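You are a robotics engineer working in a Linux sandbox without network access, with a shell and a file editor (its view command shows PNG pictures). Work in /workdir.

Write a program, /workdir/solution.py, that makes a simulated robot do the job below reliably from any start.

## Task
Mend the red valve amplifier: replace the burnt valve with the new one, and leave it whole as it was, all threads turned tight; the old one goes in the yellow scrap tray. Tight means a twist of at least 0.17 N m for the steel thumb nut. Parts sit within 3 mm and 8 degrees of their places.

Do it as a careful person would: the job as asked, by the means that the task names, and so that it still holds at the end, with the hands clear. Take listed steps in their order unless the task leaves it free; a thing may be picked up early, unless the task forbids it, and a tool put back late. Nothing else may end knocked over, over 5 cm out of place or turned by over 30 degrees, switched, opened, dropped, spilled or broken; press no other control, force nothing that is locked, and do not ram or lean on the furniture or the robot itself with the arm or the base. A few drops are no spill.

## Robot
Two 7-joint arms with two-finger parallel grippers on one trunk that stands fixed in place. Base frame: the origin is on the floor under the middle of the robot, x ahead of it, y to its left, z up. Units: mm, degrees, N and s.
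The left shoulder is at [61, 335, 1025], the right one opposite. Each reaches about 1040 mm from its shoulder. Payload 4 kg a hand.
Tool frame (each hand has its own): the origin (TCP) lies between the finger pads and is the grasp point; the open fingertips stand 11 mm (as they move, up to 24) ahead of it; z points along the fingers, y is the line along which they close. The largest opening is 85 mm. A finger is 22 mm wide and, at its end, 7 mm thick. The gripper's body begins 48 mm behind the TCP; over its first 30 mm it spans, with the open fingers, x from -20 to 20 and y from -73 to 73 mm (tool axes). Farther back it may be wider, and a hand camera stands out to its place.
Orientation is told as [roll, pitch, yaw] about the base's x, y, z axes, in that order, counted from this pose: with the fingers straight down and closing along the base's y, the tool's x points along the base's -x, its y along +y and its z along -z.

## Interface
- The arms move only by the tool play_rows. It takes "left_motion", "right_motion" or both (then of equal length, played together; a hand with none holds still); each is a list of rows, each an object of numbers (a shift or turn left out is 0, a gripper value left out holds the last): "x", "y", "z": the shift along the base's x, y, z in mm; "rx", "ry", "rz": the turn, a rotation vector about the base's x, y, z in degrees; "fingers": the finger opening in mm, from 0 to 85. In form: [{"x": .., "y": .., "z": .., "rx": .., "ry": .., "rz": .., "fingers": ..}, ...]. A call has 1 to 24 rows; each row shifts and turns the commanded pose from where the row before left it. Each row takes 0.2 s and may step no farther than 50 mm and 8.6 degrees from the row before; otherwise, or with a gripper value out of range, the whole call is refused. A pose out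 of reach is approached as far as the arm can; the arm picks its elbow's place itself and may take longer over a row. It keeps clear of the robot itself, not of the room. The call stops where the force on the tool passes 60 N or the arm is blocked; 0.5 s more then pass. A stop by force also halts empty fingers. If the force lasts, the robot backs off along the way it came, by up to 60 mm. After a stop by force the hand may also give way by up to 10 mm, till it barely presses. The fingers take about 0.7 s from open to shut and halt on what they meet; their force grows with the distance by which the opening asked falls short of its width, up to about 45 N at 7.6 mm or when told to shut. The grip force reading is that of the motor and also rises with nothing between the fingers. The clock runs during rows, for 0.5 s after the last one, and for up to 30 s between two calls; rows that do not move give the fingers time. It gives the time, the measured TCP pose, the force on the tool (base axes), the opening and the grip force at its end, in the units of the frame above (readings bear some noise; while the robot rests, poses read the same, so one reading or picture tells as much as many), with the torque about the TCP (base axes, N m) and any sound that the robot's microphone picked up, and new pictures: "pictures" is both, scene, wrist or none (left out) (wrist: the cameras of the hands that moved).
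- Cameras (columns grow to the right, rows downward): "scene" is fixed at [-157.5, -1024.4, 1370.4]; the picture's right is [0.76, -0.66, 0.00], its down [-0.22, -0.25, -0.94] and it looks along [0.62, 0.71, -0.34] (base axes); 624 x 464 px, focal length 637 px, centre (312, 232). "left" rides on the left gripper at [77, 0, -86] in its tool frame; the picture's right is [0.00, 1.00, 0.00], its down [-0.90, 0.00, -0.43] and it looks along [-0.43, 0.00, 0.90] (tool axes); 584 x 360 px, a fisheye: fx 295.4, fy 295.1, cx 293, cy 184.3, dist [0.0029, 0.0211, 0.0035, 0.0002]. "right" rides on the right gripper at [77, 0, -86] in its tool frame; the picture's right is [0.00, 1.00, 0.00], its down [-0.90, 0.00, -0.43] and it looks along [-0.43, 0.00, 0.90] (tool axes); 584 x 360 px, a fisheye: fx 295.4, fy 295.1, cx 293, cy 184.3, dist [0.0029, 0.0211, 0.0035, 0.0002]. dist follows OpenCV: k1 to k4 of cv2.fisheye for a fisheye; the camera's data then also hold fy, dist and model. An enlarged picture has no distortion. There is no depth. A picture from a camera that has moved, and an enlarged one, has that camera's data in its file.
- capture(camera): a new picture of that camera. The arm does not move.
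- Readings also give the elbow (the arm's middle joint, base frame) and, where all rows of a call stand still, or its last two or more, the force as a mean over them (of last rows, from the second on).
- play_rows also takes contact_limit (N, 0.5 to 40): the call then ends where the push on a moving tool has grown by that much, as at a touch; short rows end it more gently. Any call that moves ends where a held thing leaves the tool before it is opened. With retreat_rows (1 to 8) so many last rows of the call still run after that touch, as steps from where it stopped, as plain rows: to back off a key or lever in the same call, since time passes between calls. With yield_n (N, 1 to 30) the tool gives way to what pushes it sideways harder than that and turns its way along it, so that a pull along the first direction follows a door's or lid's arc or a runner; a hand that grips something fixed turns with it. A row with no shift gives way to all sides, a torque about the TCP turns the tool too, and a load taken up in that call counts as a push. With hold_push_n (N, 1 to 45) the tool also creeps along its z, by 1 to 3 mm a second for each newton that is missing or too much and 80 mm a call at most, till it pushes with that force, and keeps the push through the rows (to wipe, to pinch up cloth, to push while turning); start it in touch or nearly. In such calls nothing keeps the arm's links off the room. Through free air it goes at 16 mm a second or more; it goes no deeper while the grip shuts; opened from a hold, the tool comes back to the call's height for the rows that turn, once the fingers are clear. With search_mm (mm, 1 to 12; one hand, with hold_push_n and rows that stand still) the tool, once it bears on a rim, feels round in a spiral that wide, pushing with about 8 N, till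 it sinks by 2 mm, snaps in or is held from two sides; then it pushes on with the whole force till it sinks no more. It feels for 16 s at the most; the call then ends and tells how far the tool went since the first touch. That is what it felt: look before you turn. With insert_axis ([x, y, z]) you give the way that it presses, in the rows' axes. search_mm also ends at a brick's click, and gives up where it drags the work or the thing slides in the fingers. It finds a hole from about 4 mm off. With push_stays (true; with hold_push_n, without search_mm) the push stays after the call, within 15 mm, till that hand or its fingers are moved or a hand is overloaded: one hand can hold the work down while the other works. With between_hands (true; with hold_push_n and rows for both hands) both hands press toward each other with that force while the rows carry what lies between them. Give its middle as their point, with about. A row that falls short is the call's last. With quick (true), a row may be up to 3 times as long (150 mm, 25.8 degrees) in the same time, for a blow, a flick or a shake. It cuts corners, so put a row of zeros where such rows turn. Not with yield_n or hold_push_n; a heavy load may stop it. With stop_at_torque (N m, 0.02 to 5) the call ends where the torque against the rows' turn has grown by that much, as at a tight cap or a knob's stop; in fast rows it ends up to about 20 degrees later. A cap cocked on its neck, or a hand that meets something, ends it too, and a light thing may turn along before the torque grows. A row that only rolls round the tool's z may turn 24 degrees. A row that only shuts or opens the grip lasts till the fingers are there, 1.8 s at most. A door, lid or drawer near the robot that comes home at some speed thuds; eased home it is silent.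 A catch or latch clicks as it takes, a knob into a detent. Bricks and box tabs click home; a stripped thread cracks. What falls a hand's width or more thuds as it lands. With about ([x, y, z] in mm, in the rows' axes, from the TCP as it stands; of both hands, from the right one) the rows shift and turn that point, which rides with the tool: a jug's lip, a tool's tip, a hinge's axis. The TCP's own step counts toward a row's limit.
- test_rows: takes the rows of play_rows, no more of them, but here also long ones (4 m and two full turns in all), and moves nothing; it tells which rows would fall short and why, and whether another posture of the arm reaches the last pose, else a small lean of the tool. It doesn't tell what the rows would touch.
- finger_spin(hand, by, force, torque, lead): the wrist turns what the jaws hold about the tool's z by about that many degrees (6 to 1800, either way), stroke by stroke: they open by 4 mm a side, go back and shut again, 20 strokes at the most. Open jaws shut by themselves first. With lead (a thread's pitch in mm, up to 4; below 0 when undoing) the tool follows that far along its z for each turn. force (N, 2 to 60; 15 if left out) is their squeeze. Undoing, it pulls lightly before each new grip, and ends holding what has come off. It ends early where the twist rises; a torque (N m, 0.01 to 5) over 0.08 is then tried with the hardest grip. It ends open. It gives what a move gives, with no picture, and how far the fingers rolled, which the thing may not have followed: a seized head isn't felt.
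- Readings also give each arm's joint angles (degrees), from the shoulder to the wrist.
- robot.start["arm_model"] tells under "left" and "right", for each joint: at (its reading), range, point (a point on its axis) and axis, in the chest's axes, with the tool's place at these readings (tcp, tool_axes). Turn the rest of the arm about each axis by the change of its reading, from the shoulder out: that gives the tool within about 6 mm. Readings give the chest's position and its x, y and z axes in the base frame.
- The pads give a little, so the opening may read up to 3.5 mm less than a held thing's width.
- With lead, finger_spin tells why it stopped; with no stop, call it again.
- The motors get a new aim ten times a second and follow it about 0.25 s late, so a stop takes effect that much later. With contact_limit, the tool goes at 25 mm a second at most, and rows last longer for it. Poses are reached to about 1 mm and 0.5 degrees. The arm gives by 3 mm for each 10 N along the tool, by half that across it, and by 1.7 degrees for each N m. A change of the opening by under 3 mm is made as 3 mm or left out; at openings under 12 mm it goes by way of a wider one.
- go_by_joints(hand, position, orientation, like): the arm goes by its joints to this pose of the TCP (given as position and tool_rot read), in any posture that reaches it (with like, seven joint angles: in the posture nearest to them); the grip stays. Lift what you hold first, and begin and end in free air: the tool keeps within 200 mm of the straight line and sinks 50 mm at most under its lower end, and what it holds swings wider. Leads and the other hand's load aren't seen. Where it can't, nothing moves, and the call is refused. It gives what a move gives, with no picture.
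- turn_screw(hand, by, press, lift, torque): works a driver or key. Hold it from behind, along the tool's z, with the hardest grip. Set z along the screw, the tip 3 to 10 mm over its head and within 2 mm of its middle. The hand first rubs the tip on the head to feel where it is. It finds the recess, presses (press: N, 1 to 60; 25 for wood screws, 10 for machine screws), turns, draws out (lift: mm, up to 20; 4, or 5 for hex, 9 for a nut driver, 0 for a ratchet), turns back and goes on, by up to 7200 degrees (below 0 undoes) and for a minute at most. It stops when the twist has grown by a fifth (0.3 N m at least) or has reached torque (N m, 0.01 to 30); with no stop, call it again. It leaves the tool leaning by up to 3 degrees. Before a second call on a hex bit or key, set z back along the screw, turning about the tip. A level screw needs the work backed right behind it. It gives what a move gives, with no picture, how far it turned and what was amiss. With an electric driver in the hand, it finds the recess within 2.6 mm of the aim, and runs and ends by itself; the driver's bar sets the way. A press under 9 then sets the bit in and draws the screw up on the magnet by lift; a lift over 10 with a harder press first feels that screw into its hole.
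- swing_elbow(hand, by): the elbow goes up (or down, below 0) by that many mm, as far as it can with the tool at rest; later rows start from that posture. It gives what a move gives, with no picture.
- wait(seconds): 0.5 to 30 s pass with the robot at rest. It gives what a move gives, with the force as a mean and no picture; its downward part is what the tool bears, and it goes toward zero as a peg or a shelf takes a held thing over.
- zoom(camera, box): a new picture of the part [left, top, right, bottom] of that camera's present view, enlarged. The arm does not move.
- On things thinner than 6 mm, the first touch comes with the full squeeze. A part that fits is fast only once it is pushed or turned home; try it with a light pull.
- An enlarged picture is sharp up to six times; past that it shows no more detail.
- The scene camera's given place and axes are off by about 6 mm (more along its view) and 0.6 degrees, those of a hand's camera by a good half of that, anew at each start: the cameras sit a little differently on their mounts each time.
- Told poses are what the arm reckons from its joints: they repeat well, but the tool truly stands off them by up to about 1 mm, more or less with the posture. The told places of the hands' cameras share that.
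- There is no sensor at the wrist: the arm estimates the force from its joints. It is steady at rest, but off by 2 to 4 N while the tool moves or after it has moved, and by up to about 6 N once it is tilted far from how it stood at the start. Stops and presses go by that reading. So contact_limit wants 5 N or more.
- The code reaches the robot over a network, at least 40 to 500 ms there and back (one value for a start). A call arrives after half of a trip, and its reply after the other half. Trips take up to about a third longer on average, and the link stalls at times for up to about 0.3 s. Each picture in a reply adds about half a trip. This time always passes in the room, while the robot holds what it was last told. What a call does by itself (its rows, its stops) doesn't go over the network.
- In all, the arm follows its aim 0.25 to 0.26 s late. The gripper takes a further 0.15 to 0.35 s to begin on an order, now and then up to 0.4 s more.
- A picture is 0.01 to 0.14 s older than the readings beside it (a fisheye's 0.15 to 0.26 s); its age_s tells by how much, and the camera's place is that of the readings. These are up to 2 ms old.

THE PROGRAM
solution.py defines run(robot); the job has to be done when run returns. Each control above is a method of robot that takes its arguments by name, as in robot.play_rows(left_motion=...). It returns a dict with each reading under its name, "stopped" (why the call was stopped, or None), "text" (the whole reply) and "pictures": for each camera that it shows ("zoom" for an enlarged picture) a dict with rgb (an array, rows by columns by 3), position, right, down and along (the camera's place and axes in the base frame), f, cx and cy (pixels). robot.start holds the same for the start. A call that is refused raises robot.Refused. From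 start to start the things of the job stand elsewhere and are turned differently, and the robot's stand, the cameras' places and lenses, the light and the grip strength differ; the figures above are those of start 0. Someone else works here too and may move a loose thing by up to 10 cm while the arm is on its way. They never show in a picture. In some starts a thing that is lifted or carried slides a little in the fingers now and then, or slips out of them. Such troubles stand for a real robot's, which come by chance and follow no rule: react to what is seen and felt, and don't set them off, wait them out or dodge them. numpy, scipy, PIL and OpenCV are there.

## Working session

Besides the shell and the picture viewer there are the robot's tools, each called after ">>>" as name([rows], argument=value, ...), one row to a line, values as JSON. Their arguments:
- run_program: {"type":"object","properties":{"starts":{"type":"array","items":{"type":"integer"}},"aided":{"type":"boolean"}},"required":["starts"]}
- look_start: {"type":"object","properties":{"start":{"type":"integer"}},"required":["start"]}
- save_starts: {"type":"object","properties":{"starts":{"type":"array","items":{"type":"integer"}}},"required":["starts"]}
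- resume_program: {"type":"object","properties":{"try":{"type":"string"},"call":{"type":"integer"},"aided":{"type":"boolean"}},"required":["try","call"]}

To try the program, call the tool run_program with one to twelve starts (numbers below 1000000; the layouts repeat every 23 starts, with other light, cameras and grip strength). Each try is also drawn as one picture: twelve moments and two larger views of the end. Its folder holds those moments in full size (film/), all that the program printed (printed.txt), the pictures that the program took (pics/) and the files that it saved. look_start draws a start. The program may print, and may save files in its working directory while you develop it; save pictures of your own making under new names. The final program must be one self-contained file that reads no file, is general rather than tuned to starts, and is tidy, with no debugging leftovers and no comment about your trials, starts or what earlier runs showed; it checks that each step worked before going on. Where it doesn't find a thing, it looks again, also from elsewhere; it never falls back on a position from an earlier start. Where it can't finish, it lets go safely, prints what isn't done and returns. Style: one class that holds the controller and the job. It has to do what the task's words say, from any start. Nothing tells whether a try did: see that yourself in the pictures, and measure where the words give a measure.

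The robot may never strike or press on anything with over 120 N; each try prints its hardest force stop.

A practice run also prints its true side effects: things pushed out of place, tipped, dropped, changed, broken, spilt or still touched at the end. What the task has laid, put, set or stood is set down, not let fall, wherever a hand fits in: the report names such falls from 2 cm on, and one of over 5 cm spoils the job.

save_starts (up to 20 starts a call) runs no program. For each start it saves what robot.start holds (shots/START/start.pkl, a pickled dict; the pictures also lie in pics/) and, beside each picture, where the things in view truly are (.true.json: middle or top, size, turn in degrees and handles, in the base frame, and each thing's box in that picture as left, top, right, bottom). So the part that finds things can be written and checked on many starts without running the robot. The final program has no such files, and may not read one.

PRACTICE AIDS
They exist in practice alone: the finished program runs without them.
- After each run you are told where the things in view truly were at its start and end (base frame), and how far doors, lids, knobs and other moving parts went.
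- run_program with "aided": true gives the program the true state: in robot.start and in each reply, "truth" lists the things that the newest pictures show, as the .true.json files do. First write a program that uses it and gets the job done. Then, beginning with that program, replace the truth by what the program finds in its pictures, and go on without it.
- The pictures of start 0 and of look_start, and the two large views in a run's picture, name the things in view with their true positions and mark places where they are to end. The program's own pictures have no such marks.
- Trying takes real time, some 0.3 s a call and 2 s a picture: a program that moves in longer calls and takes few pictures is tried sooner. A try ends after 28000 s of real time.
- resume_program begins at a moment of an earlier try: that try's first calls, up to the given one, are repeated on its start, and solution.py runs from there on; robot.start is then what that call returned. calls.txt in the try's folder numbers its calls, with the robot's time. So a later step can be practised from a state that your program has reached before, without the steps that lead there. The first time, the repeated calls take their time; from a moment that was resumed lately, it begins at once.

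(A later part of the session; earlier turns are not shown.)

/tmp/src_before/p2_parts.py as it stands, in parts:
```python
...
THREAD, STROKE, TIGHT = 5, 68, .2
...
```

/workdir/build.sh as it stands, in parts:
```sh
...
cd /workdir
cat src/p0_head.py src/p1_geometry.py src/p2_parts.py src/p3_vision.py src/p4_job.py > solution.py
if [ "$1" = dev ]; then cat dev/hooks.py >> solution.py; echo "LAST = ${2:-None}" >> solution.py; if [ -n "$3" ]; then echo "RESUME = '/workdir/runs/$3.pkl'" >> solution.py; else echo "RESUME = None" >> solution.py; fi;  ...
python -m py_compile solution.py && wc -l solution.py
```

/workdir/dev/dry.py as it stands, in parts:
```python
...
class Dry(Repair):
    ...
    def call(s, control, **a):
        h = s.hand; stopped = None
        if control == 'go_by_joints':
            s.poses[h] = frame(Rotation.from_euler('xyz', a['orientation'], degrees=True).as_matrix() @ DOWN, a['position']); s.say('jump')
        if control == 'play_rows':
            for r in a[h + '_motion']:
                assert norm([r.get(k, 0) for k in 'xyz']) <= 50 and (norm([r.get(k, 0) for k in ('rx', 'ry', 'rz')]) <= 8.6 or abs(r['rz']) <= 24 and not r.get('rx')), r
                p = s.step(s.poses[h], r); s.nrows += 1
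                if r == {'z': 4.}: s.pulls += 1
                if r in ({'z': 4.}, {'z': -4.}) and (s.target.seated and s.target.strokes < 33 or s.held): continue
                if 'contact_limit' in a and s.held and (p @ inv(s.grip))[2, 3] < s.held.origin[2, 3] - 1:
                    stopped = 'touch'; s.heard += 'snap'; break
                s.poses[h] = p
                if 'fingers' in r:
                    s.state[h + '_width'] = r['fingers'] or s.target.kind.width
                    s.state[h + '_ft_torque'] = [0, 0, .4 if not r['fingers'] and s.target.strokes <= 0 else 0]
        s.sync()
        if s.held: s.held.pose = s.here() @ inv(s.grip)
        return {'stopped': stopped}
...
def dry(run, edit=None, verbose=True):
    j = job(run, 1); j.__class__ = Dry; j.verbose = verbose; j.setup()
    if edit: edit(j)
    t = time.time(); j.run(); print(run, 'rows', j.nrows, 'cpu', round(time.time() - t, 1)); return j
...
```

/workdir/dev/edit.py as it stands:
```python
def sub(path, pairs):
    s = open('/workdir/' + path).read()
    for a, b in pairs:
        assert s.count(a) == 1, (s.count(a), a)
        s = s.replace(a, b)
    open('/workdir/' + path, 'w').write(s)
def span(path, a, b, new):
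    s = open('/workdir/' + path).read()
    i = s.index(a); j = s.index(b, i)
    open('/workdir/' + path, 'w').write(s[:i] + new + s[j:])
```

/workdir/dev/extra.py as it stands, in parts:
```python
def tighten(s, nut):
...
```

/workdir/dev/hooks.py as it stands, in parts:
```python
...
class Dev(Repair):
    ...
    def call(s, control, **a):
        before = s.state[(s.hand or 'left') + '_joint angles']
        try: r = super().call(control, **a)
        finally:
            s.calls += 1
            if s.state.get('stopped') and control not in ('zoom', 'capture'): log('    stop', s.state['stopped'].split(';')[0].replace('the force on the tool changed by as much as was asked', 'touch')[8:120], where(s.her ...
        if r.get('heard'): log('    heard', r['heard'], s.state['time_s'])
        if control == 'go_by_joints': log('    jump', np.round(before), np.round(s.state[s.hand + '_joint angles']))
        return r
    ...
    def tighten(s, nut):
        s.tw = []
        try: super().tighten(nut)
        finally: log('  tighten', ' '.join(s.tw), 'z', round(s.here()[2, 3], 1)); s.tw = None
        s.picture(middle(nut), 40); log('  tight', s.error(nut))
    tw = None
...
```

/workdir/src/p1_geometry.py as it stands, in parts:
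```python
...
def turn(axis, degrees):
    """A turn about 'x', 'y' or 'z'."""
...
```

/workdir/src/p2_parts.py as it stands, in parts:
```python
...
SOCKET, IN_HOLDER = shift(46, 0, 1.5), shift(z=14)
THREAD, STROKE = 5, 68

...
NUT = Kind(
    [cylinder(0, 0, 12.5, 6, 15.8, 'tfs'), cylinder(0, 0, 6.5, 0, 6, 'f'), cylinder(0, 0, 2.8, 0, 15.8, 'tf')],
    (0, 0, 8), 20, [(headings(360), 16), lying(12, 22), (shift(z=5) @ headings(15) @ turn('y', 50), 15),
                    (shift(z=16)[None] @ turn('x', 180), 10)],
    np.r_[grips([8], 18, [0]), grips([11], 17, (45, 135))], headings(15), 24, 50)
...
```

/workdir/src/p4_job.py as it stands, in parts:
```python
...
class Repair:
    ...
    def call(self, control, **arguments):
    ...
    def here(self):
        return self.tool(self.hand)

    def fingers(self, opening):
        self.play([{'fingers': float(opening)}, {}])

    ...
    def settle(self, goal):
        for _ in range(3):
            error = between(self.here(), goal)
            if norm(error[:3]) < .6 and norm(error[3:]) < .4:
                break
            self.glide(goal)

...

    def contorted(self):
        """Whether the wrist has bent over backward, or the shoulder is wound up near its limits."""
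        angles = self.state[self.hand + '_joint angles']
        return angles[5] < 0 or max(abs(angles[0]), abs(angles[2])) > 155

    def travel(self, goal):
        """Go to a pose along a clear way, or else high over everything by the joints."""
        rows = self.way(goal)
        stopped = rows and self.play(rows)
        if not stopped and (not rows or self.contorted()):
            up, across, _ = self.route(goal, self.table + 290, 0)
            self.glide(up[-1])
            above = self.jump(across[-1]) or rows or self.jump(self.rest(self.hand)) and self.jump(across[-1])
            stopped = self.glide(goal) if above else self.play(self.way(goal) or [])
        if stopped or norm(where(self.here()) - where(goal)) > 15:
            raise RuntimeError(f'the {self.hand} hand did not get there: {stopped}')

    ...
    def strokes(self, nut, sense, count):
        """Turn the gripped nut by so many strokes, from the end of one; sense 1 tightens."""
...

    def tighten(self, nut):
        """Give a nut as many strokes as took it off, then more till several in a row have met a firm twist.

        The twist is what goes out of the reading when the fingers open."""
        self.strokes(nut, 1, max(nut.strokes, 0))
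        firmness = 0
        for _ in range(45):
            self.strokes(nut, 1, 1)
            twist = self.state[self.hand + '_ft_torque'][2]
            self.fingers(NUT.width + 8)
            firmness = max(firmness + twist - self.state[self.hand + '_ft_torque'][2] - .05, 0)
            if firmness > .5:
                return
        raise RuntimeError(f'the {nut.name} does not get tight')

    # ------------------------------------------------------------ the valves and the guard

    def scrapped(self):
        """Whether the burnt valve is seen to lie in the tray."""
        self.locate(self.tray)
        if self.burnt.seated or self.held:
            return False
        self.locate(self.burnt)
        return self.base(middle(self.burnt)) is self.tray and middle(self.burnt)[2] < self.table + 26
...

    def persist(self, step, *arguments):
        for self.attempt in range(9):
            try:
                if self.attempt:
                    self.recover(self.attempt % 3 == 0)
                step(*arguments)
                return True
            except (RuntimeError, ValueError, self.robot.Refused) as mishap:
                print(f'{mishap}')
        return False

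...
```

```bash
cd /workdir && rm dev/extra.py && cat > /tmp/e.py <<'EOF'
exec(open('/workdir/dev/edit.py').read())
span('src/p4_job.py', "    def tighten(self, nut):", "    # ------------------------------------------------------------ the valves", '''    def tighten(self, nut):
        """Give a nut as many strokes as took it off, then more till it has twice in a row borne the twist asked for."""
        end, firm = self.here(), 0
        self.strokes(nut, 1, max(nut.strokes, 0))
        for _ in range(20):
            self.strokes(nut, 1, 2)
            self.fingers(NUT.width + 8)
            self.settle(end @ turn('z', -STROKE))
            stopped = self.call('finger_spin', hand=self.hand, by=STROKE - 8, torque=TIGHT)['stopped']
            firm = firm + 1 if 'torque asked' in str(stopped) else 0
            self.settle(end)
            if firm == 2:
                return
        raise RuntimeError(f'the {nut.name} does not get tight')

''')
span('src/p4_job.py', "    def contorted(self):", "    def travel(self, goal):", '''    def contorted(self):
        """Whether the wrist has bent over backward, or the shoulder is wound up; an empty arm unwinds early."""
        angles = self.state[self.hand + '_joint angles']
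        winding = abs(angles[0]), abs(angles[2])
        return angles[5] < 0 or max(winding) > 155 or (self.held is None and sum(winding) > 200)

''')
sub('src/p2_parts.py', [("THREAD, STROKE = 5, 68", "THREAD, STROKE, TIGHT = 5, 68, .25")])
span('dev/hooks.py', "    tw = None\n", "    def persist", "")
sub('dev/hooks.py', [("        if control == 'go_by_joints':", "        if control == 'finger_spin': s.tw.append(f\"{'S' if r['stopped'] else '-'}{r['fingers rolled']:.0f}\")\n        if control == 'go_by_joints':"),
  ("control not in ('zoom', 'capture')", "control not in ('zoom', 'capture', 'finger_spin')")])
sub('dev/dry.py', [("        if control == 'play_rows':", "        if control == 'finger_spin': stopped = 'torque asked'\n        if control == 'play_rows':")])
EOF
python /tmp/e.py && ./build.sh dev && python dev/dry.py 025_start49 025_start65 | tail -50 | grep -v "^  "
```

```text
1428 solution.py
The amplifier is mended.
025_start49 rows 2892 cpu 1.9
The amplifier is mended.
025_start65 rows 2959 cpu 1.8
```

>>> run_program(starts=[54,59,68,49,57,65,79,83,70,73,76,85], aided=true)

```text
start 54: the program ran to its end; ended at 1770 s after 786 calls; force stops 0; side effects: none; picture: runs/027_start54/film.png
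truly, at the start (base frame, mm): red valve amplifier middle [671.0, -60.0, 799.0], turned -96.0 degrees; black valve guard middle [642.0, -57.0, 840.0], turned -96.0 degrees; small valve middle [647.0, 3.0, 828.0], turned -96.0 degrees; small valve middle [644.0, -37.0, 828.0], turned -96.0 degrees; new valve middle [753.0, -305.0, 765.0], turned 87.0 degrees; steel thumb nut middle [654.0, 68.0, 807.0], turned -96.0 degrees; steel thumb nut middle [629.0, -182.0, 807.0], turned -96.0 degrees; burnt valve middle [637.0, -103.0, 837.0], turned -96.0 degrees; yellow scrap tray top [883.0, 174.0, 754.0], turned -106.0 degrees; wooden valve holder middle [661.0, -302.0, 762.0], turned -89.0 degrees
truly, at the end (base frame, mm): red valve amplifier middle [671.0, -60.0, 799.0], turned -96.0 degrees; black valve guard middle [642.0, -57.0, 840.0], turned -96.0 degrees; small valve middle [647.0, 3.0, 828.0], turned -96.0 degrees; small valve middle [643.0, -37.0, 828.0], turned -96.0 degrees; new valve middle [637.0, -102.0, 837.0], turned -170.0 degrees; steel thumb nut middle [654.0, 68.0, 807.0], turned -94.0 degrees; steel thumb nut middle [629.0, -182.0, 807.0], turned -127.0 degrees; burnt valve middle [883.0, 169.0, 770.0], turned 57.0 degrees; yellow scrap tray top [883.0, 174.0, 754.0], turned -106.0 degrees; blue cloth middle [668.0, 310.0, 771.0], its own corners [[555.0, 290.0, 751.0], [659.0, 310.0, 751.0], [793.0, 383.0, 752.0], [630.0, 268.0, 754.0]], 18% lying open; wooden valve holder middle [661.0, -302.0, 762.0], turned -89.0 degrees
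The amplifier is mended.

start 59: the program ran to its end; ended at 1388 s after 623 calls; force stops 0; side effects: none; picture: runs/027_start59/film.png
truly, at the start (base frame, mm): red valve amplifier middle [608.0, 22.0, 799.0], turned -87.0 degrees; black valve guard middle [579.0, 20.0, 840.0], turned -87.0 degrees; small valve middle [576.0, 80.0, 828.0], turned -87.0 degrees; small valve middle [578.0, 40.0, 828.0], turned -87.0 degrees; new valve middle [671.0, -401.0, 766.0], turned -123.0 degrees; steel thumb nut middle [573.0, 146.0, 807.0], turned -87.0 degrees; steel thumb nut middle [585.0, -105.0, 807.0], turned -87.0 degrees; burnt valve middle [581.0, -25.0, 837.0], turned -87.0 degrees; yellow scrap tray top [879.0, 157.0, 754.0], turned -114.0 degrees; blue cloth middle [668.0, 260.0, 771.0], its own corners [[555.0, 240.0, 751.0], [659.0, 260.0, 751.0], [793.0, 333.0, 752.0], [630.0, 218.0, 754.0]], 18% lying open
truly, at the end (base frame, mm): red valve amplifier middle [608.0, 22.0, 799.0], turned -87.0 degrees; black valve guard middle [579.0, 20.0, 840.0], turned -87.0 degrees; small valve middle [576.0, 80.0, 828.0], turned -87.0 degrees; small valve middle [578.0, 40.0, 828.0], turned -87.0 degrees; new valve middle [581.0, -26.0, 837.0], turned 168.0 degrees; steel thumb nut middle [573.0, 146.0, 807.0], turned -116.0 degrees; steel thumb nut middle [585.0, -105.0, 807.0], turned -113.0 degrees; burnt valve middle [884.0, 160.0, 770.0], turned 54.0 degrees; yellow scrap tray top [879.0, 157.0, 754.0], turned -114.0 degrees; wooden valve holder middle [595.0, -357.0, 762.0], turned -84.0 degrees; blue cloth middle [668.0, 260.0, 771.0], its own corners [[555.0, 240.0, 751.0], [659.0, 260.0, 751.0], [793.0, 333.0, 752.0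], [630.0, 218.0, 754.0]], 18% lying open
The amplifier is mended.

start 68: the program ran to its end; ended at 1515 s after 718 calls; force stops 0; side effects: none; picture: runs/027_start68/film.png
truly, at the start (base frame, mm): red valve amplifier middle [630.0, 48.0, 799.0], turned -75.0 degrees; black valve guard middle [601.0, 40.0, 840.0], turned -75.0 degrees; small valve middle [586.0, 98.0, 828.0], turned -75.0 degrees; small valve middle [596.0, 60.0, 828.0], turned -75.0 degrees; new valve middle [684.0, -282.0, 766.0], turned -21.0 degrees; steel thumb nut middle [569.0, 162.0, 807.0], turned -75.0 degrees; steel thumb nut middle [634.0, -81.0, 807.0], turned -75.0 degrees; burnt valve middle [613.0, -4.0, 837.0], turned -75.0 degrees; yellow scrap tray top [872.0, 170.0, 754.0], turned -100.0 degrees; wooden valve holder middle [648.0, -319.0, 762.0], turned -116.0 degrees
truly, at the end (base frame, mm): red valve amplifier middle [630.0, 48.0, 799.0], turned -75.0 degrees; black valve guard middle [851.0, -440.0, 794.0], turned -134.0 degrees; small valve middle [586.0, 98.0, 828.0], turned -75.0 degrees; small valve middle [596.0, 60.0, 828.0], turned -75.0 degrees; new valve middle [614.0, -3.0, 837.0], turned -99.0 degrees; steel thumb nut middle [542.0, -153.0, 758.0], turned -7.0 degrees; steel thumb nut middle [719.0, -187.0, 758.0], turned -8.0 degrees; burnt valve middle [869.0, 168.0, 770.0], turned 50.0 degrees; yellow scrap tray top [872.0, 170.0, 754.0], turned -100.0 degrees; wooden valve holder middle [632.0, -345.0, 762.0], turned -116.0 degrees; blue cloth middle [668.0, 310.0, 771.0], its own corners [[555.0, 290.0, 751.0], [659.0, 310.0, 751.0], [793.0, 383.0, 752.0], [630.0, 268.0, 754.0]], 18% lying open
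Not done: put the guard back; screw the right thum

start 49: the program ran to its end; ended at 1426 s after 603 calls; force stops 0; side effects: none; picture: runs/027_start49/film.png
truly, at the start (base frame, mm): red valve amplifier middle [627.0, 31.0, 799.0], turned -105.0 degrees; black valve guard middle [599.0, 38.0, 840.0], turned -105.0 degrees; small valve middle [614.0, 96.0, 828.0], turned -105.0 degrees; small valve middle [604.0, 58.0, 828.0], turned -105.0 degrees; new valve middle [713.0, -328.0, 766.0], turned -173.0 degrees; steel thumb nut middle [631.0, 160.0, 807.0], turned -105.0 degrees; steel thumb nut middle [566.0, -83.0, 807.0], turned -105.0 degrees; burnt valve middle [587.0, -6.0, 837.0], turned -105.0 degrees; yellow scrap tray top [871.0, 199.0, 754.0], turned -85.0 degrees; blue cloth middle [668.0, 310.0, 771.0], its own corners [[555.0, 290.0, 751.0], [659.0, 310.0, 751.0], [793.0, 383.0, 752.0], [630.0, 268.0, 754.0]], 18% lying open; wooden valve holder middle [622.0, -283.0, 762.0], turned -85.0 degrees
truly, at the end (base frame, mm): red valve amplifier middle [627.0, 31.0, 799.0], turned -105.0 degrees; black valve guard middle [600.0, 39.0, 840.0], turned -105.0 degrees; small valve middle [614.0, 96.0, 828.0], turned -105.0 degrees; small valve middle [604.0, 58.0, 828.0], turned -105.0 degrees; new valve middle [587.0, -6.0, 837.0], turned -13.0 degrees; steel thumb nut middle [631.0, 160.0, 807.0], turned 90.0 degrees; steel thumb nut middle [566.0, -83.0, 807.0], turned -27.0 degrees; burnt valve middle [875.0, 204.0, 770.0], turned 48.0 degrees; yellow scrap tray top [871.0, 199.0, 754.0], turned -85.0 degrees; blue cloth middle [668.0, 310.0, 771.0], its own corners [[555.0, 290.0, 751.0], [659.0, 310.0,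 751.0], [793.0, 383.0, 752.0], [630.0, 268.0, 754.0]], 18% lying open; wooden valve holder middle [622.0, -283.0, 762.0], turned -85.0 degrees
The amplifier is mended.

start 57: the program ran to its end; ended at 1495 s after 631 calls; force stops 0; side effects: none; picture: runs/027_start57/film.png
truly, at the start (base frame, mm): red valve amplifier middle [613.0, 23.0, 799.0], turned -106.0 degrees; black valve guard middle [585.0, 31.0, 840.0], turned -106.0 degrees; small valve middle [601.0, 89.0, 828.0], turned -106.0 degrees; small valve middle [590.0, 50.0, 828.0], turned -106.0 degrees; new valve middle [645.0, -327.0, 765.0], turned -96.0 degrees; steel thumb nut middle [619.0, 152.0, 807.0], turned -106.0 degrees; steel thumb nut middle [551.0, -90.0, 807.0], turned -106.0 degrees; burnt valve middle [573.0, -13.0, 837.0], turned -106.0 degrees; yellow scrap tray top [873.0, 196.0, 754.0], turned -81.0 degrees; wooden valve holder middle [650.0, -273.0, 762.0], turned -74.0 degrees
truly, at the end (base frame, mm): red valve amplifier middle [613.0, 23.0, 799.0], turned -106.0 degrees; black valve guard middle [585.0, 32.0, 840.0], turned -105.0 degrees; small valve middle [601.0, 89.0, 828.0], turned -106.0 degrees; small valve middle [590.0, 50.0, 828.0], turned -106.0 degrees; new valve middle [573.0, -13.0, 837.0], turned 149.0 degrees; steel thumb nut middle [619.0, 152.0, 807.0], turned -139.0 degrees; steel thumb nut middle [551.0, -90.0, 807.0], turned -138.0 degrees; burnt valve middle [878.0, 202.0, 770.0], turned 52.0 degrees; yellow scrap tray top [873.0, 196.0, 754.0], turned -81.0 degrees; blue cloth middle [668.0, 310.0, 771.0], its own corners [[555.0, 290.0, 751.0], [659.0, 310.0, 751.0], [793.0, 383.0, 752.0], [630.0, 268.0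, 754.0]], 18% lying open; wooden valve holder middle [650.0, -243.0, 762.0], turned -74.0 degrees
The amplifier is mended.

start 65: the program ran to its end; ended at 1383 s after 614 calls; force stops 0; side effects: none; picture: runs/027_start65/film.png
truly, at the start (base frame, mm): red valve amplifier middle [657.0, 49.0, 799.0], turned -74.0 degrees; black valve guard middle [628.0, 40.0, 840.0], turned -74.0 degrees; small valve middle [612.0, 98.0, 828.0], turned -74.0 degrees; small valve middle [623.0, 60.0, 828.0], turned -74.0 degrees; new valve middle [688.0, -267.0, 766.0], turned -93.0 degrees; steel thumb nut middle [593.0, 161.0, 807.0], turned -74.0 degrees; steel thumb nut middle [663.0, -81.0, 807.0], turned -74.0 degrees; burnt valve middle [641.0, -4.0, 837.0], turned -74.0 degrees; yellow scrap tray top [918.0, 241.0, 754.0], turned -86.0 degrees
truly, at the end (base frame, mm): red valve amplifier middle [656.0, 48.0, 799.0], turned -74.0 degrees; black valve guard middle [629.0, 41.0, 840.0], turned -74.0 degrees; new valve middle [641.0, -4.0, 837.0], turned -36.0 degrees; steel thumb nut middle [593.0, 161.0, 807.0], turned -122.0 degrees; steel thumb nut middle [663.0, -81.0, 807.0], turned -109.0 degrees; burnt valve middle [918.0, 242.0, 769.0], turned 76.0 degrees; yellow scrap tray top [918.0, 241.0, 754.0], turned -86.0 degrees; blue cloth middle [718.0, 360.0, 771.0], its own corners [[605.0, 340.0, 751.0], [709.0, 360.0, 751.0], [843.0, 433.0, 752.0], [680.0, 318.0, 754.0]], 18% lying open; wooden valve holder middle [766.0, -276.0, 762.0], turned -80.0 degrees
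The amplifier is mended.

start 79: the program ran to its end; ended at 1513 s after 633 calls; force stops 0; side effects: none; picture: runs/027_start79/film.png
truly, at the start (base frame, mm): red valve amplifier middle [551.0, -392.0, 799.0], turned -143.0 degrees; black valve guard middle [533.0, -369.0, 840.0], turned -143.0 degrees; small valve middle [580.0, -332.0, 828.0], turned -143.0 degrees; small valve middle [548.0, -357.0, 828.0], turned -143.0 degrees; new valve middle [374.0, -622.0, 765.0], turned -25.0 degrees; steel thumb nut middle [633.0, -292.0, 807.0], turned -143.0 degrees; steel thumb nut middle [433.0, -445.0, 807.0], turned -143.0 degrees; burnt valve middle [496.0, -397.0, 837.0], turned -143.0 degrees; yellow scrap tray top [900.0, -427.0, 754.0], turned -146.0 degrees; wooden valve holder middle [324.0, -609.0, 762.0], turned -117.0 degrees
truly, at the end (base frame, mm): red valve amplifier middle [550.0, -392.0, 799.0], turned -143.0 degrees; black valve guard middle [533.0, -370.0, 840.0], turned -143.0 degrees; small valve middle [580.0, -332.0, 828.0], turned -143.0 degrees; small valve middle [548.0, -356.0, 828.0], turned -143.0 degrees; new valve middle [496.0, -397.0, 837.0], turned -112.0 degrees; steel thumb nut middle [633.0, -292.0, 807.0], turned 126.0 degrees; steel thumb nut middle [432.0, -445.0, 807.0], turned -176.0 degrees; burnt valve middle [899.0, -430.0, 770.0], turned -112.0 degrees; yellow scrap tray top [900.0, -427.0, 754.0], turned -146.0 degrees; wooden valve holder middle [297.0, -594.0, 762.0], turned -117.0 degrees; blue cloth middle [798.0, -217.0, 771.0], its own corners [[704.0, -151.0, 751.0], [791.0, -211.0, 751.0], [938.0, -255.0, 752.0], [741.0, -220.0, 754.0]], 18% lying open
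The amplifier is mended.

start 83: the program ran to its end; ended at 1502 s after 584 calls; force stops 0; side effects: none; picture: runs/027_start83/film.png
truly, at the start (base frame, mm): red valve amplifier middle [638.0, -21.0, 799.0], turned -82.0 degrees; black valve guard middle [609.0, -25.0, 840.0], turned -82.0 degrees; small valve middle [600.0, 34.0, 828.0], turned -82.0 degrees; small valve middle [606.0, -6.0, 828.0], turned -82.0 degrees; new valve middle [682.0, -286.0, 803.0], turned -122.0 degrees; steel thumb nut middle [590.0, 99.0, 807.0], turned -82.0 degrees; steel thumb nut middle [627.0, -150.0, 807.0], turned -82.0 degrees; burnt valve middle [615.0, -71.0, 837.0], turned -82.0 degrees; yellow scrap tray top [883.0, 192.0, 754.0], turned -83.0 degrees; blue cloth middle [668.0, 310.0, 771.0], its own corners [[555.0, 290.0, 751.0], [659.0, 310.0, 751.0], [793.0, 383.0, 752.0], [630.0, 268.0, 754.0]], 18% lying open
truly, at the end (base frame, mm): red valve amplifier middle [638.0, -21.0, 799.0], turned -82.0 degrees; black valve guard middle [609.0, -24.0, 840.0], turned -82.0 degrees; new valve middle [615.0, -71.0, 837.0], turned -96.0 degrees; steel thumb nut middle [590.0, 99.0, 807.0], turned -113.0 degrees; steel thumb nut middle [627.0, -150.0, 807.0], turned -113.0 degrees; burnt valve middle [886.0, 193.0, 770.0], turned -57.0 degrees; yellow scrap tray top [884.0, 192.0, 754.0], turned -83.0 degrees; blue cloth middle [668.0, 310.0, 771.0], its own corners [[555.0, 290.0, 751.0], [659.0, 310.0, 751.0], [793.0, 383.0, 752.0], [630.0, 268.0, 754.0]], 18% lying open; wooden valve holder middle [682.0, -286.0, 762.0], turned -122.0 degrees
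The amplifier is mended.

start 70: the program ran to its end; ended at 1427 s after 608 calls; force stops 0; side effects: none; picture: runs/027_start70/film.png
truly, at the start (base frame, mm): red valve amplifier middle [690.0, 45.0, 799.0], turned -89.0 degrees; black valve guard middle [661.0, 44.0, 840.0], turned -89.0 degrees; small valve middle [660.0, 104.0, 828.0], turned -89.0 degrees; small valve middle [661.0, 64.0, 828.0], turned -89.0 degrees; new valve middle [675.0, -198.0, 766.0], turned -11.0 degrees; steel thumb nut middle [659.0, 170.0, 807.0], turned -89.0 degrees; steel thumb nut middle [663.0, -82.0, 807.0], turned -89.0 degrees; burnt valve middle [662.0, -2.0, 837.0], turned -89.0 degrees; yellow scrap tray top [940.0, 254.0, 754.0], turned -100.0 degrees; blue cloth middle [718.0, 360.0, 771.0], its own corners [[605.0, 340.0, 751.0], [709.0, 360.0, 751.0], [843.0, 433.0, 752.0], [680.0, 318.0, 754.0]], 18% lying open; wooden valve holder middle [653.0, -244.0, 762.0], turned -109.0 degrees
truly, at the end (base frame, mm): red valve amplifier middle [691.0, 45.0, 799.0], turned -89.0 degrees; black valve guard middle [661.0, 44.0, 840.0], turned -89.0 degrees; new valve middle [662.0, -2.0, 837.0], turned -85.0 degrees; steel thumb nut middle [659.0, 170.0, 807.0], turned -123.0 degrees; steel thumb nut middle [663.0, -82.0, 807.0], turned -124.0 degrees; burnt valve middle [942.0, 254.0, 770.0], turned 55.0 degrees; yellow scrap tray top [940.0, 254.0, 754.0], turned -100.0 degrees; blue cloth middle [718.0, 360.0, 771.0], its own corners [[605.0, 340.0, 751.0], [709.0, 360.0, 751.0], [843.0, 433.0, 752.0], [680.0, 318.0, 754.0]], 18% lying open; wooden valve holder middle [638.0, -269.0, 762.0], turned -109.0 degrees
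The amplifier is mended.

start 73: the program ran to its end; ended at 1444 s after 606 calls; force stops 0; side effects: none; picture: runs/027_start73/film.png
truly, at the start (base frame, mm): red valve amplifier middle [679.0, 57.0, 799.0], turned -75.0 degrees; black valve guard middle [651.0, 50.0, 840.0], turned -75.0 degrees; small valve middle [636.0, 108.0, 828.0], turned -75.0 degrees; small valve middle [646.0, 69.0, 828.0], turned -75.0 degrees; new valve middle [675.0, -319.0, 766.0], turned 62.0 degrees; steel thumb nut middle [619.0, 171.0, 807.0], turned -75.0 degrees; steel thumb nut middle [683.0, -72.0, 807.0], turned -75.0 degrees; burnt valve middle [663.0, 5.0, 837.0], turned -75.0 degrees; yellow scrap tray top [923.0, 189.0, 754.0], turned -88.0 degrees
truly, at the end (base frame, mm): red valve amplifier middle [679.0, 57.0, 799.0], turned -75.0 degrees; black valve guard middle [651.0, 50.0, 840.0], turned -75.0 degrees; new valve middle [663.0, 5.0, 837.0], turned -89.0 degrees; steel thumb nut middle [619.0, 171.0, 807.0], turned -106.0 degrees; steel thumb nut middle [683.0, -72.0, 807.0], turned -106.0 degrees; burnt valve middle [925.0, 191.0, 769.0], turned 80.0 degrees; yellow scrap tray top [923.0, 189.0, 754.0], turned -88.0 degrees; blue cloth middle [718.0, 310.0, 771.0], its own corners [[605.0, 290.0, 751.0], [709.0, 310.0, 751.0], [843.0, 383.0, 752.0], [680.0, 268.0, 754.0]], 18% lying open; wooden valve holder middle [753.0, -344.0, 762.0], turned -104.0 degrees
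The amplifier is mended.

start 76: the program ran to its end; ended at 2872 s after 1636 calls; force stops 0; side effects: amp guard on the floor; picture: runs/027_start76/film.png
truly, at the start (base frame, mm): red valve amplifier middle [627.0, 45.0, 799.0], turned -75.0 degrees; black valve guard middle [599.0, 37.0, 840.0], turned -75.0 degrees; small valve middle [583.0, 95.0, 828.0], turned -75.0 degrees; small valve middle [593.0, 57.0, 828.0], turned -75.0 degrees; new valve middle [549.0, -308.0, 766.0], turned 8.0 degrees; steel thumb nut middle [566.0, 159.0, 807.0], turned -75.0 degrees; steel thumb nut middle [632.0, -84.0, 807.0], turned -75.0 degrees; burnt valve middle [611.0, -7.0, 837.0], turned -75.0 degrees; yellow scrap tray top [871.0, 203.0, 754.0], turned -72.0 degrees; wooden valve holder middle [662.0, -257.0, 762.0], turned -101.0 degrees
truly, at the end (base frame, mm): red valve amplifier middle [627.0, 45.0, 799.0], turned -75.0 degrees; black valve guard middle [403.0, -105.0, 44.0], turned -111.0 degrees; small valve middle [583.0, 95.0, 828.0], turned -75.0 degrees; small valve middle [593.0, 57.0, 828.0], turned -75.0 degrees; new valve middle [611.0, -8.0, 837.0], turned 25.0 degrees; steel thumb nut middle [539.0, -155.0, 758.0], turned -6.0 degrees; steel thumb nut middle [679.0, -400.0, 758.0], turned -6.0 degrees; burnt valve middle [869.0, 202.0, 770.0], turned 48.0 degrees; yellow scrap tray top [871.0, 203.0, 754.0], turned -72.0 degrees; blue cloth middle [668.0, 310.0, 771.0], its own corners [[555.0, 290.0, 751.0], [659.0, 310.0, 751.0], [793.0, 383.0, 752.0], [630.0, 268.0, 754.0]], 18% lying open; wooden valve holder middle [662.0, -257.0, 762.0], turned -101.0 degrees
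Not done: put the guard back; screw the right thum

start 85: the program ran to its end; ended at 1537 s after 806 calls; force stops 0; side effects: none; picture: runs/027_start85/film.png
truly, at the start (base frame, mm): red valve amplifier middle [698.0, -111.0, 799.0], turned -103.0 degrees; black valve guard middle [669.0, -104.0, 840.0], turned -103.0 degrees; small valve middle [683.0, -46.0, 828.0], turned -103.0 degrees; small valve middle [674.0, -85.0, 828.0], turned -103.0 degrees; new valve middle [577.0, -404.0, 766.0], turned -162.0 degrees; steel thumb nut middle [697.0, 19.0, 807.0], turned -103.0 degrees; steel thumb nut middle [641.0, -227.0, 807.0], turned -103.0 degrees; burnt valve middle [659.0, -149.0, 837.0], turned -103.0 degrees; yellow scrap tray top [854.0, 168.0, 754.0], turned -101.0 degrees; blue cloth middle [668.0, 260.0, 771.0], its own corners [[555.0, 240.0, 751.0], [659.0, 260.0, 751.0], [793.0, 333.0, 752.0], [630.0, 218.0, 754.0]], 18% lying open
truly, at the end (base frame, mm): red valve amplifier middle [698.0, -111.0, 799.0], turned -103.0 degrees; black valve guard middle [669.0, -104.0, 840.0], turned -103.0 degrees; small valve middle [683.0, -46.0, 828.0], turned -103.0 degrees; small valve middle [674.0, -85.0, 828.0], turned -103.0 degrees; new valve middle [659.0, -149.0, 837.0], turned 60.0 degrees; steel thumb nut middle [573.0, 143.0, 758.0], turned -96.0 degrees; steel thumb nut middle [641.0, -227.0, 807.0], turned -135.0 degrees; burnt valve middle [852.0, 165.0, 770.0], turned 38.0 degrees; yellow scrap tray top [854.0, 168.0, 754.0], turned -101.0 degrees; wooden valve holder middle [655.0, -361.0, 762.0], turned -103.0 degrees; blue cloth middle [668.0, 260.0, 771.0], its own corners [[555.0, 240.0, 751.0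], [659.0, 260.0, 751.0], [793.0, 333.0, 752.0], [630.0, 218.0, 754.0]], 18% lying open
Not done: screw the left thumb nut tight
```

```bash
cd /workdir; for k in 54 59 68 49 57 65 79 83 70 73 76 85; do echo "--$k: $(grep -h '^!!' runs/027_start$k/log.txt | cut -c4-70 | uniq -c | tr -s ' ' | tr '\n' ';') $(grep -h '  tighten' runs/027_start$k/log.txt | cut -c10-60| tr '\n' ';')"; done; sed -n '/== fit_guard/,$p' runs/027_start68/log.txt | grep -v "    stop" | cut -c1-200 | head -30
```

```text
--54:  1 the valve holder is nowhere to be seen; 1 The amplifier is mended.;  S1 S1 z 831.2; S2 S11 z 831.2;
--59:  1 The amplifier is mended.;  S0 S1 z 830.3; S0 S0 z 830.1;
--68:  2 the new valve did not go home; 1 there is no way to put the new valve down; 9 there is no way to take the guard; 1 Not done: put the guard back; screw the right thumb nut tight; scre; 
--49:  1 the left thumb nut seems to have been moved; 1 The amplifier is mended.;  S22 S23 z 830.3; S1 S1 z 830.2;
--57:  1 The amplifier is mended.;  S0 S0 z 829.3; S1 S1 z 830.4;
--65:  1 The amplifier is mended.;  S1 S2 z 830.6; S11 S12 z 830.2;
--79:  1 the fingers met something on their way down to the new valve; 1 The amplifier is mended.;  S1 S1 z 829.1; S11 S11 z 828.7;
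--83:  1 The amplifier is mended.;  S1 S0 z 829.1; S1 S0 z 829.0;
--70:  1 The amplifier is mended.;  S2 S2 z 829.9; S0 S1 z 829.4;
--73:  1 The amplifier is mended.;  S0 S0 z 829.8; S0 S0 z 829.6;
--76:  1 the guard missed its studs; 1 the guard slipped out of the fingers; 7 the guard is nowhere to be seen; 1 Not done: put the guard back; screw the right thumb nut tight; scre; 
--85:  2 the new valve did not go home; 9 there is no way to take the left thumb nut; 1 Not done: screw the left thumb nut tight;  S0 S0 z 829.9;
== fit_guard [] t 1102.9 cpu 20 wall 1028
  spot amplifier r25 right views [75, 76] True [0.71] at [630.7  46.6 798.9] err [ 0.7 -1.4 -0.1] yaw -75.4/-75.0 tilt 0.0/0 cpu 0.2
  spot guard r25 right views [77, 78] False [0.1, 0.2, 0.19, 0.05, 0.05, 0.07, 0.05] at [ 753.7 -433.1  793.4] err [-97.3   6.9  -0.6] yaw -134.8/-134.0 tilt 0.5/0 cpu 0.4
  spot guard r130 right views [79, 80] True [0.09, 0.89, 0.88, 0.25, 0.26, 0.24, 0.24, 0.1, 0.11, 0.1, 0.08, 0.09, 0.09] at [ 849.7 -442.9  794.1] err [-1.3 -2.9  0.1] yaw -134.2/-134.0 tilt 0.0/0 cpu
  spot guard r25 right views [81, 82] True [0.91] at [ 850.2 -442.2  794.3] err [-0.8 -2.2  0.3] yaw -134.1/-134.0 tilt 0.0/0 cpu 0.1
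  make way for guard
  made way cpu 0.9
  spot guard r25 right views [83, 84] True [0.9] at [ 850.3 -442.6  794.4] err [-0.7 -2.6  0.4] yaw -134.2/-134.0 tilt 0.0/0 cpu 0.1
  make way for guard
  made way cpu 1.0
  spot guard r25 right views [85, 86] True [0.9] at [ 850.2 -442.4  794.3] err [-0.8 -2.4  0.3] yaw -134.2/-134.0 tilt 0.0/0 cpu 0.1
  make way for guard
  made way cpu 0.9
!! there is no way to take the guard
  spot amplifier r25 right views [87, 88] True [0.72] at [630.7  46.5 798.8] err [ 0.7 -1.5 -0.2] yaw -75.3/-75.0 tilt 0.0/0 cpu 0.2
  spot guard r25 right views [89, 90] True [0.9] at [ 850.  -442.3  794.3] err [-1.  -2.3  0.3] yaw -134.2/-134.0 tilt 0.0/0 cpu 0.1
  make way for guard
  made way cpu 0.9
  spot guard r25 right views [91, 92] True [0.87] at [ 850.3 -442.5  794.4] err [-0.7 -2.5  0.4] yaw -134.2/-134.0 tilt 0.0/0 cpu 0.1
  make way for guard
  made way cpu 0.9
  spot guard r25 right views [93, 94] True [0.87] at [ 850.2 -442.5  794.4] err [-0.8 -2.5  0.4] yaw -134.2/-134.0 tilt 0.0/0 cpu 0.1
  make way for guard
  made way cpu 0.9
!! there is no way to take the guard
  spot amplifier r25 right views [95, 96] True [0.74] at [630.4  46.4 798.9] err [ 0.4 -1.6 -0.1] yaw -75.4/-75.0 tilt 0.0/0 cpu 0.2
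  spot guard r25 right views [97, 98] True [0.89] at [ 849.8 -442.5  794.3] err [-1.2 -2.5  0.3] yaw -134.1/-134.0 tilt 0.0/0 cpu 0.1
  make way for guard
  made way cpu 1.0
  spot guard r25 right views [99, 100] True [0.9] at [ 850.1 -442.6  794.4] err [-0.9 -2.6  0.4] yaw -134.2/-134.0 tilt 0.0/0 cpu 0.1
```

```bash
cd /workdir && sed -n '/== fit_guard/,$p' runs/027_start76/log.txt | cut -c1-210 | head -70
```

```text
== fit_guard [] t 782.1 cpu 17 wall 757
  spot amplifier r25 right views [56, 57] True [0.83] at [626.7  44.9 798.3] err [-0.3 -0.1 -0.7] yaw -74.7/-75.0 tilt 0.0/0 cpu 0.2
  spot guard r25 right views [58, 59] True [0.59, 0.89, 0.87, 0.07, 0.06] at [ 678.3 -575.   793.6] err [ 0.3 -1.  -0.4] yaw -45.2/-45.0 tilt 0.0/0 cpu 0.4
  grasp guard right lean 0 camera below h 62 tool lean 0 cpu 0.0
  check guard view 60 [0.88] at [ 678.3 -575.   793.6] err [ 0.3 -1.  -0.4] yaw -45.2/-45.0 tilt 0.0/0
  lift guard right strokes 0 width 56.0 force 32.7 joints [-29.  62. -23.  47.  21.  74. -33.] t 815.1
  inspect guard view 61 [0.44, 0.59, 0.44, 0.45, 0.34] change [-12.7   0.1  -0.4  -0.   -9.7   0.1] 
     was at [598.6  37.5 940.4] err [ 0.6 -0.5 13.4] yaw -74.4/-75.0 tilt 0.0/0 
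     now at [597.1  42.6 940.2] err [-0.9  4.6 13.2] yaw -74.5/-75.0 tilt 9.7/0
  inspect guard view 62 [0.62, 0.43, 0.4, 0.48, 0.45] change [ 0.7  0.  -0.2 -0.1  0.9  0. ] 
     was at [598.9  37.2 939.6] err [-2.1  7.2 11.6] yaw -74.9/-75.0 tilt 0.1/10 
     now at [598.9  37.1 939.9] err [-2.1  7.1 11.9] yaw -74.9/-75.0 tilt 0.8/10
  check amplifier view 63 [0.76] at [626.7  44.9 798.3] err [-0.3 -0.1 -0.7] yaw -74.7/-75.0 tilt 0.0/0
    stop in row 11 (right hand): touch [598.1  36.4 901.2] [0.1, 2.0, -1.6] 835.8
    stop in row 6 (right hand): touch [599.3  36.6 890.6] [-1.7, 4.8, -1.3] 842.1
    stop in row 4 (right hand): touch [599.1  36.5 890.6] [-0.5, 5.4, -1.3] 843.7
  lowered guard 16.5 [598.7  37.2 795.3] joints [  34.   59.  -13.   40.   19.   86. -118.] t 843.7
    stop in row 4 (right hand): it sank and bears again, or is held from two sides [598.6  41.  886.7] [-1.3, 0.8, -0.7] 852.8
  felt [-0.5  4.5 -3.9 -2.8 -0.6  0.3] F [-1.3, 0.8, -0.7] dt 9
!! the guard missed its studs
  spot amplifier r25 right views [64, 65] False [0.21, 0.11, 0.08, 0.2, 0.1, 0.11, 0.17, 0.07, 0.09, 0.1, 0.08, 0.07, 0.08] at [626.7  44.9 798.3] err [-0.3 -0.1 -0.7] yaw -74.7/-75.0 tilt 0.0/0 cpu 2.4
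  spot amplifier r130 right views [66, 67] False [0.21, 0.12, 0.17, 0.15, 0.15, 0.09, 0.09, 0.09, 0.09, 0.09, 0.11, 0.07, 0.12] at [626.7  44.9 798.3] err [-0.3 -0.1 -0.7] yaw -74.7/-75.0 tilt 0.0/0 cpu 2.3
  spot amplifier r130 right views [68, 69] False [0.3, 0.1, 0.1, 0.11, 0.09, 0.12, 0.09, 0.1, 0.1, 0.1, 0.09, 0.3, 0.15] at [626.7  44.9 798.3] err [-0.3 -0.1 -0.7] yaw -74.7/-75.0 tilt 0.0/0 cpu 1.9
  spot amplifier r130 right views [70, 71] True [0.74] at [626.   43.2 798.6] err [-1.  -1.8 -0.4] yaw -74.7/-75.0 tilt 0.0/0 cpu 0.1
  spot amplifier r25 right views [72, 73] False [0.23, 0.11, 0.09, 0.19, 0.14, 0.1, 0.18, 0.08, 0.1, 0.09, 0.08, 0.08, 0.07] at [626.   43.2 798.6] err [-1.  -1.8 -0.4] yaw -74.7/-75.0 tilt 0.0/0 cpu 1.8
  spot amplifier r130 right views [74, 75] True [0.73] at [625.9  45.  798.2] err [-1.1 -0.  -0.8] yaw -74.7/-75.0 tilt 0.0/0 cpu 0.1
  spot amplifier r25 right views [76, 77] False [0.26, 0.11, 0.1, 0.26, 0.1, 0.1, 0.18, 0.07, 0.08, 0.08, 0.11, 0.09, 0.08] at [625.9  45.  798.2] err [-1.1 -0.  -0.8] yaw -74.7/-75.0 tilt 0.0/0 cpu 2.3
  spot amplifier r130 right views [78, 79] False [0.38, 0.08, 0.11, 0.1, 0.13, 0.12, 0.09, 0.09, 0.13, 0.13, 0.14, 0.14, 0.13] at [626.7  44.9 798.3] err [-0.3 -0.1 -0.7] yaw -74.7/-75.0 tilt 0.0/0 cpu 1.9
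  spot amplifier r130 right views [80, 81] True [0.65, 0.09, 0.09, 0.09, 0.12, 0.1, 0.12, 0.16, 0.1, 0.1, 0.1, 0.14, 0.1] at [627.4  45.5 798.1] err [ 0.4  0.5 -0.9] yaw -74.7/-75.0 tilt 0.0/0 cpu 2.0
  spot amplifier r25 right views [82, 83] False [0.4, 0.09, 0.09, 0.41, 0.11, 0.1, 0.41, 0.11, 0.11, 0.08, 0.08, 0.06, 0.1] at [627.4  45.5 798.1] err [ 0.4  0.5 -0.9] yaw -74.7/-75.0 tilt 0.0/0 cpu 2.1
  spot amplifier r130 right views [84, 85] False [0.0, 0.09, 0.09, 0.1, 0.11, 0.06, 0.11, 0.11, 0.1, 0.1, 0.1, 0.1, 0.11] at [626.7  44.9 798.3] err [-0.3 -0.1 -0.7] yaw -74.7/-75.0 tilt 0.0/0 cpu 2.4
  spot amplifier r130 right views [86, 87] True [0.76] at [627.8  43.5 798.4] err [ 0.8 -1.5 -0.6] yaw -74.5/-75.0 tilt 0.0/0 cpu 0.2
  spot amplifier r25 right views [88, 89] False [0.41, 0.11, 0.08, 0.41, 0.09, 0.1, 0.41, 0.09, 0.08, 0.09, 0.07, 0.07, 0.13] at [627.8  43.5 798.4] err [ 0.8 -1.5 -0.6] yaw -74.5/-75.0 tilt 0.0/0 cpu 2.6
  spot amplifier r130 right views [90, 91] True [0.74] at [626.2  45.6 798.1] err [-0.8  0.6 -0.9] yaw -74.6/-75.0 tilt 0.0/0 cpu 0.1
    stop in row 5 (right hand): the held thing left the tool [ 499.1  -22.4 1041.1] [-0.5, 4.4, 0.2] 998.3
!! the guard slipped out of the fingers
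  spot amplifier r25 right views [93, 94] True [0.85] at [626.8  44.5 798.3] err [-0.2 -0.5 -0.7] yaw -74.7/-75.0 tilt 0.0/0 cpu 0.2
  spot guard r25 right views [95, 96] False [0.09] at [511.5 -16.4 759.1] err [108.5  88.6 715.1] yaw 34.3/-111.0 tilt 22.8/180 cpu 0.2
  spot guard r130 right views [97, 98] False [0.09, 0.12, 0.11, 0.21, 0.25, 0.15, 0.16, 0.17, 0.11, 0.12, 0.12, 0.11, 0.12, 0.15, 0.19, 0.11, 0.13, 0.23, 0.25, 0.26, 0.22, 0.17, 0.1] at [511.5 -16.4 759.1] err 
  spot guard r130 right views [99, 100] False [0.08, 0.17, 0.15, 0.1, 0.1, 0.13, 0.17, 0.19, 0.18, 0.19, 0.15, 0.19, 0.21, 0.21, 0.2, 0.16, 0.18, 0.12, 0.11, 0.26, 0.23, 0.25, 0.24] at [511.5 -16.4 759.1] err [
  spot guard r130 right views [101, 102] False [0.09, 0.1, 0.09, 0.07, 0.09, 0.12, 0.12, 0.22, 0.2, 0.1, 0.14, 0.13, 0.12, 0.19, 0.17, 0.08, 0.07, 0.15, 0.17, 0.07, 0.09, 0.14, 0.1, 0.06, 0.08] at [511.5 -16.4 
  spot guard r130 right views [103, 104] False [0.16, 0.18, 0.16, 0.25, 0.26, 0.27, 0.17, 0.28, 0.3, 0.15, 0.18, 0.11, 0.09] at [511.5 -16.4 759.1] err [108.5  88.6 715.1] yaw 34.3/-111.0 tilt 22.8/180 cpu 0.8
    jump [120. -18. 127.  97.  20.  52. -14.] [-54.  20. -50.  95.  23.  54. -18.]
  spot guard r130 left views [105, 106] False [0.05, 0.12, 0.14, 0.12, 0.13, 0.1, 0.12, 0.13, 0.13, 0.12, 0.11, 0.12, 0.09, 0.19, 0.21, 0.15, 0.13, 0.16, 0.16, 0.1, 0.09, 0.11, 0.1] at [511.5 -16.4 759.1] err [
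  spot guard r130 right views [107, 108] False [0.09, 0.17, 0.17, 0.15, 0.12, 0.12, 0.13, 0.09, 0.08, 0.09, 0.1, 0.1, 0.11, 0.1, 0.1, 0.07, 0.08, 0.1, 0.1, 0.09, 0.09] at [511.5 -16.4 759.1] err [108.5  88.6 71
  spot guard r130 left views [109, 110] False [0.08, 0.07, 0.07, 0.18, 0.15, 0.13, 0.12, 0.12, 0.09, 0.07, 0.06, 0.18, 0.2, 0.08, 0.06, 0.13, 0.1, 0.09, 0.09, 0.08, 0.1, 0.09, 0.1] at [511.5 -16.4 759.1] err [1
  spot guard r130 right views [111, 112] False [0.0, 0.09, 0.09, 0.19, 0.21, 0.13, 0.13, 0.14, 0.15, 0.17, 0.18, 0.12, 0.18] at [511.5 -16.4 759.1] err [108.5  88.6 715.1] yaw 34.3/-111.0 tilt 22.8/180 cpu 0.6
  spot guard r130 right views [113, 114] False [0.0, 0.21, 0.2, 0.22, 0.22, 0.17, 0.18, 0.22, 0.15, 0.22, 0.23, 0.17, 0.16] at [511.5 -16.4 759.1] err [108.5  88.6 715.1] yaw 34.3/-111.0 tilt 22.8/180 cpu 0.6
    jump [-143.   15. -109.  120.  -15.   50.   38.] [-142.   15. -108.  120.  -15.   50.   37.]
    jump [-149.    6. -175.  122.   34.   55.  -50.] [ -70.   14. -113.  120.   47.   67.  -69.]
  spot guard r130 left views [115, 116] False [0.0, 0.1, 0.12, 0.16, 0.12, 0.24, 0.2, 0.1, 0.05, 0.13, 0.14, 0.17, 0.17] at [511.5 -16.4 759.1] err [108.5  88.6 715.1] yaw 34.3/-111.0 tilt 22.8/180 cpu 0.5
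  spot guard r130 right views [117, 118] False [0.0, 0.1, 0.11, 0.1, 0.12, 0.07, 0.08, 0.09, 0.09, 0.08, 0.08, 0.06, 0.05] at [511.5 -16.4 759.1] err [108.5  88.6 715.1] yaw 34.3/-111.0 tilt 22.8/180 cpu 0.5
  spot guard r130 right views [119, 120] False [0.0, 0.14, 0.15, 0.16, 0.14, 0.12, 0.13, 0.12, 0.11, 0.11, 0.08, 0.09, 0.1] at [511.5 -16.4 759.1] err [108.5  88.6 715.1] yaw 34.3/-111.0 tilt 22.8/180 cpu 0.5
  spot guard r130 left views [121, 122] False [0.0, 0.12, 0.12, 0.1, 0.09, 0.13, 0.12, 0.17, 0.16, 0.13, 0.15, 0.17, 0.18, 0.09, 0.07, 0.17, 0.16] at [511.5 -16.4 759.1] err [108.5  88.6 715.1] yaw 34.3/-111.0 
  spot guard r130 left views [123, 124] False [0.0, 0.13, 0.11, 0.32, 0.28, 0.13, 0.12, 0.26, 0.27, 0.14, 0.12, 0.3, 0.28] at [511.5 -16.4 759.1] err [108.5  88.6 715.1] yaw 34.3/-111.0 tilt 22.8/180 cpu 0.7
  spot guard r130 right views [125, 126] False [0.0, 0.14, 0.11, 0.15, 0.15, 0.13, 0.1, 0.12, 0.09, 0.09, 0.11, 0.12, 0.13] at [511.5 -16.4 759.1] err [108.5  88.6 715.1] yaw 34.3/-111.0 tilt 22.8/180 cpu 0.5
  spot guard r130 left views [127, 128] False [0.0, 0.13, 0.12, 0.3, 0.29, 0.15, 0.28, 0.24, 0.24, 0.07, 0.08, 0.1, 0.12] at [511.5 -16.4 759.1] err [108.5  88.6 715.1] yaw 34.3/-111.0 tilt 22.8/180 cpu 0.7
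    jump [101.  -2. 176. 117. -41.  57.  64.] [ 30. -16.  88. 118. -19.  45.  40.]
  spot guard r130 right views [129, 130] False [0.0, 0.18, 0.2, 0.16, 0.16, 0.1, 0.1, 0.13, 0.13, 0.11, 0.09, 0.09, 0.09] at [511.5 -16.4 759.1] err [108.5  88.6 715.1] yaw 34.3/-111.0 tilt 22.8/180 cpu 0.5
  spot guard r130 right views [131, 132] False [0.0, 0.1, 0.1, 0.11, 0.11, 0.12, 0.12, 0.08, 0.07, 0.12, 0.1, 0.08, 0.07] at [511.5 -16.4 759.1] err [108.5  88.6 715.1] yaw 34.3/-111.0 tilt 22.8/180 cpu 0.5
  spot guard r130 right views [133, 134] False [0.0, 0.16, 0.15, 0.15, 0.15, 0.16, 0.16, 0.16, 0.16, 0.1, 0.14, 0.12, 0.15] at [511.5 -16.4 759.1] err [108.5  88.6 715.1] yaw 34.3/-111.0 tilt 22.8/180 cpu 0.5
!! the guard is nowhere to be seen
  spot amplifier r25 right views [135, 136] True [0.82] at [626.7  44.5 798.3] err [-0.3 -0.5 -0.7] yaw -74.7/-75.0 tilt 0.0/0 cpu 0.2
    jump [146.  24.  99. 120.   8.  35. -23.] [  9.  16. -75. 117.  62.  66. -78.]
  spot guard r25 right views [137, 138] False [0.13] at [511.5 -16.4 759.1] err [108.5  88.6 715.1] yaw 34.3/-111.0 tilt 22.8/180 cpu 0.1
  spot guard r130 right views [139, 140] False [0.14, 0.12, 0.13, 0.19, 0.18, 0.1, 0.13, 0.09, 0.14, 0.16, 0.15, 0.13, 0.17, 0.11, 0.15, 0.16, 0.14, 0.2, 0.2, 0.1, 0.1] at [511.5 -16.4 759.1] err [108.5  88.6 7
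  spot guard r130 right views [141, 142] False [0.11, 0.12, 0.12, 0.12, 0.16, 0.1, 0.12, 0.21, 0.18, 0.13, 0.11, 0.1, 0.08, 0.11, 0.13, 0.19, 0.15, 0.13, 0.15, 0.22, 0.21, 0.23, 0.26, 0.11, 0.1] at [511.5 -16.4
  spot guard r130 right views [143, 144] False [0.1, 0.12, 0.1, 0.14, 0.13, 0.08, 0.08, 0.11, 0.14, 0.1, 0.09, 0.12, 0.14, 0.08, 0.08, 0.13, 0.16, 0.12, 0.1] at [511.5 -16.4 759.1] err [108.5  88.6 715.1] yaw 3
    jump [ -82.   66. -130.  122.   53.   73.  -41.] [-127.   16. -106.  122.  -23.   50.   50.]
  spot guard r130 right views [145, 146] False [0.16, 0.09, 0.07, 0.13, 0.12, 0.2, 0.18, 0.23, 0.22, 0.24, 0.18, 0.2, 0.2, 0.25, 0.26, 0.14, 0.16] at [511.5 -16.4 759.1] err [108.5  88.6 715.1] yaw 34.3/-111.0 
```

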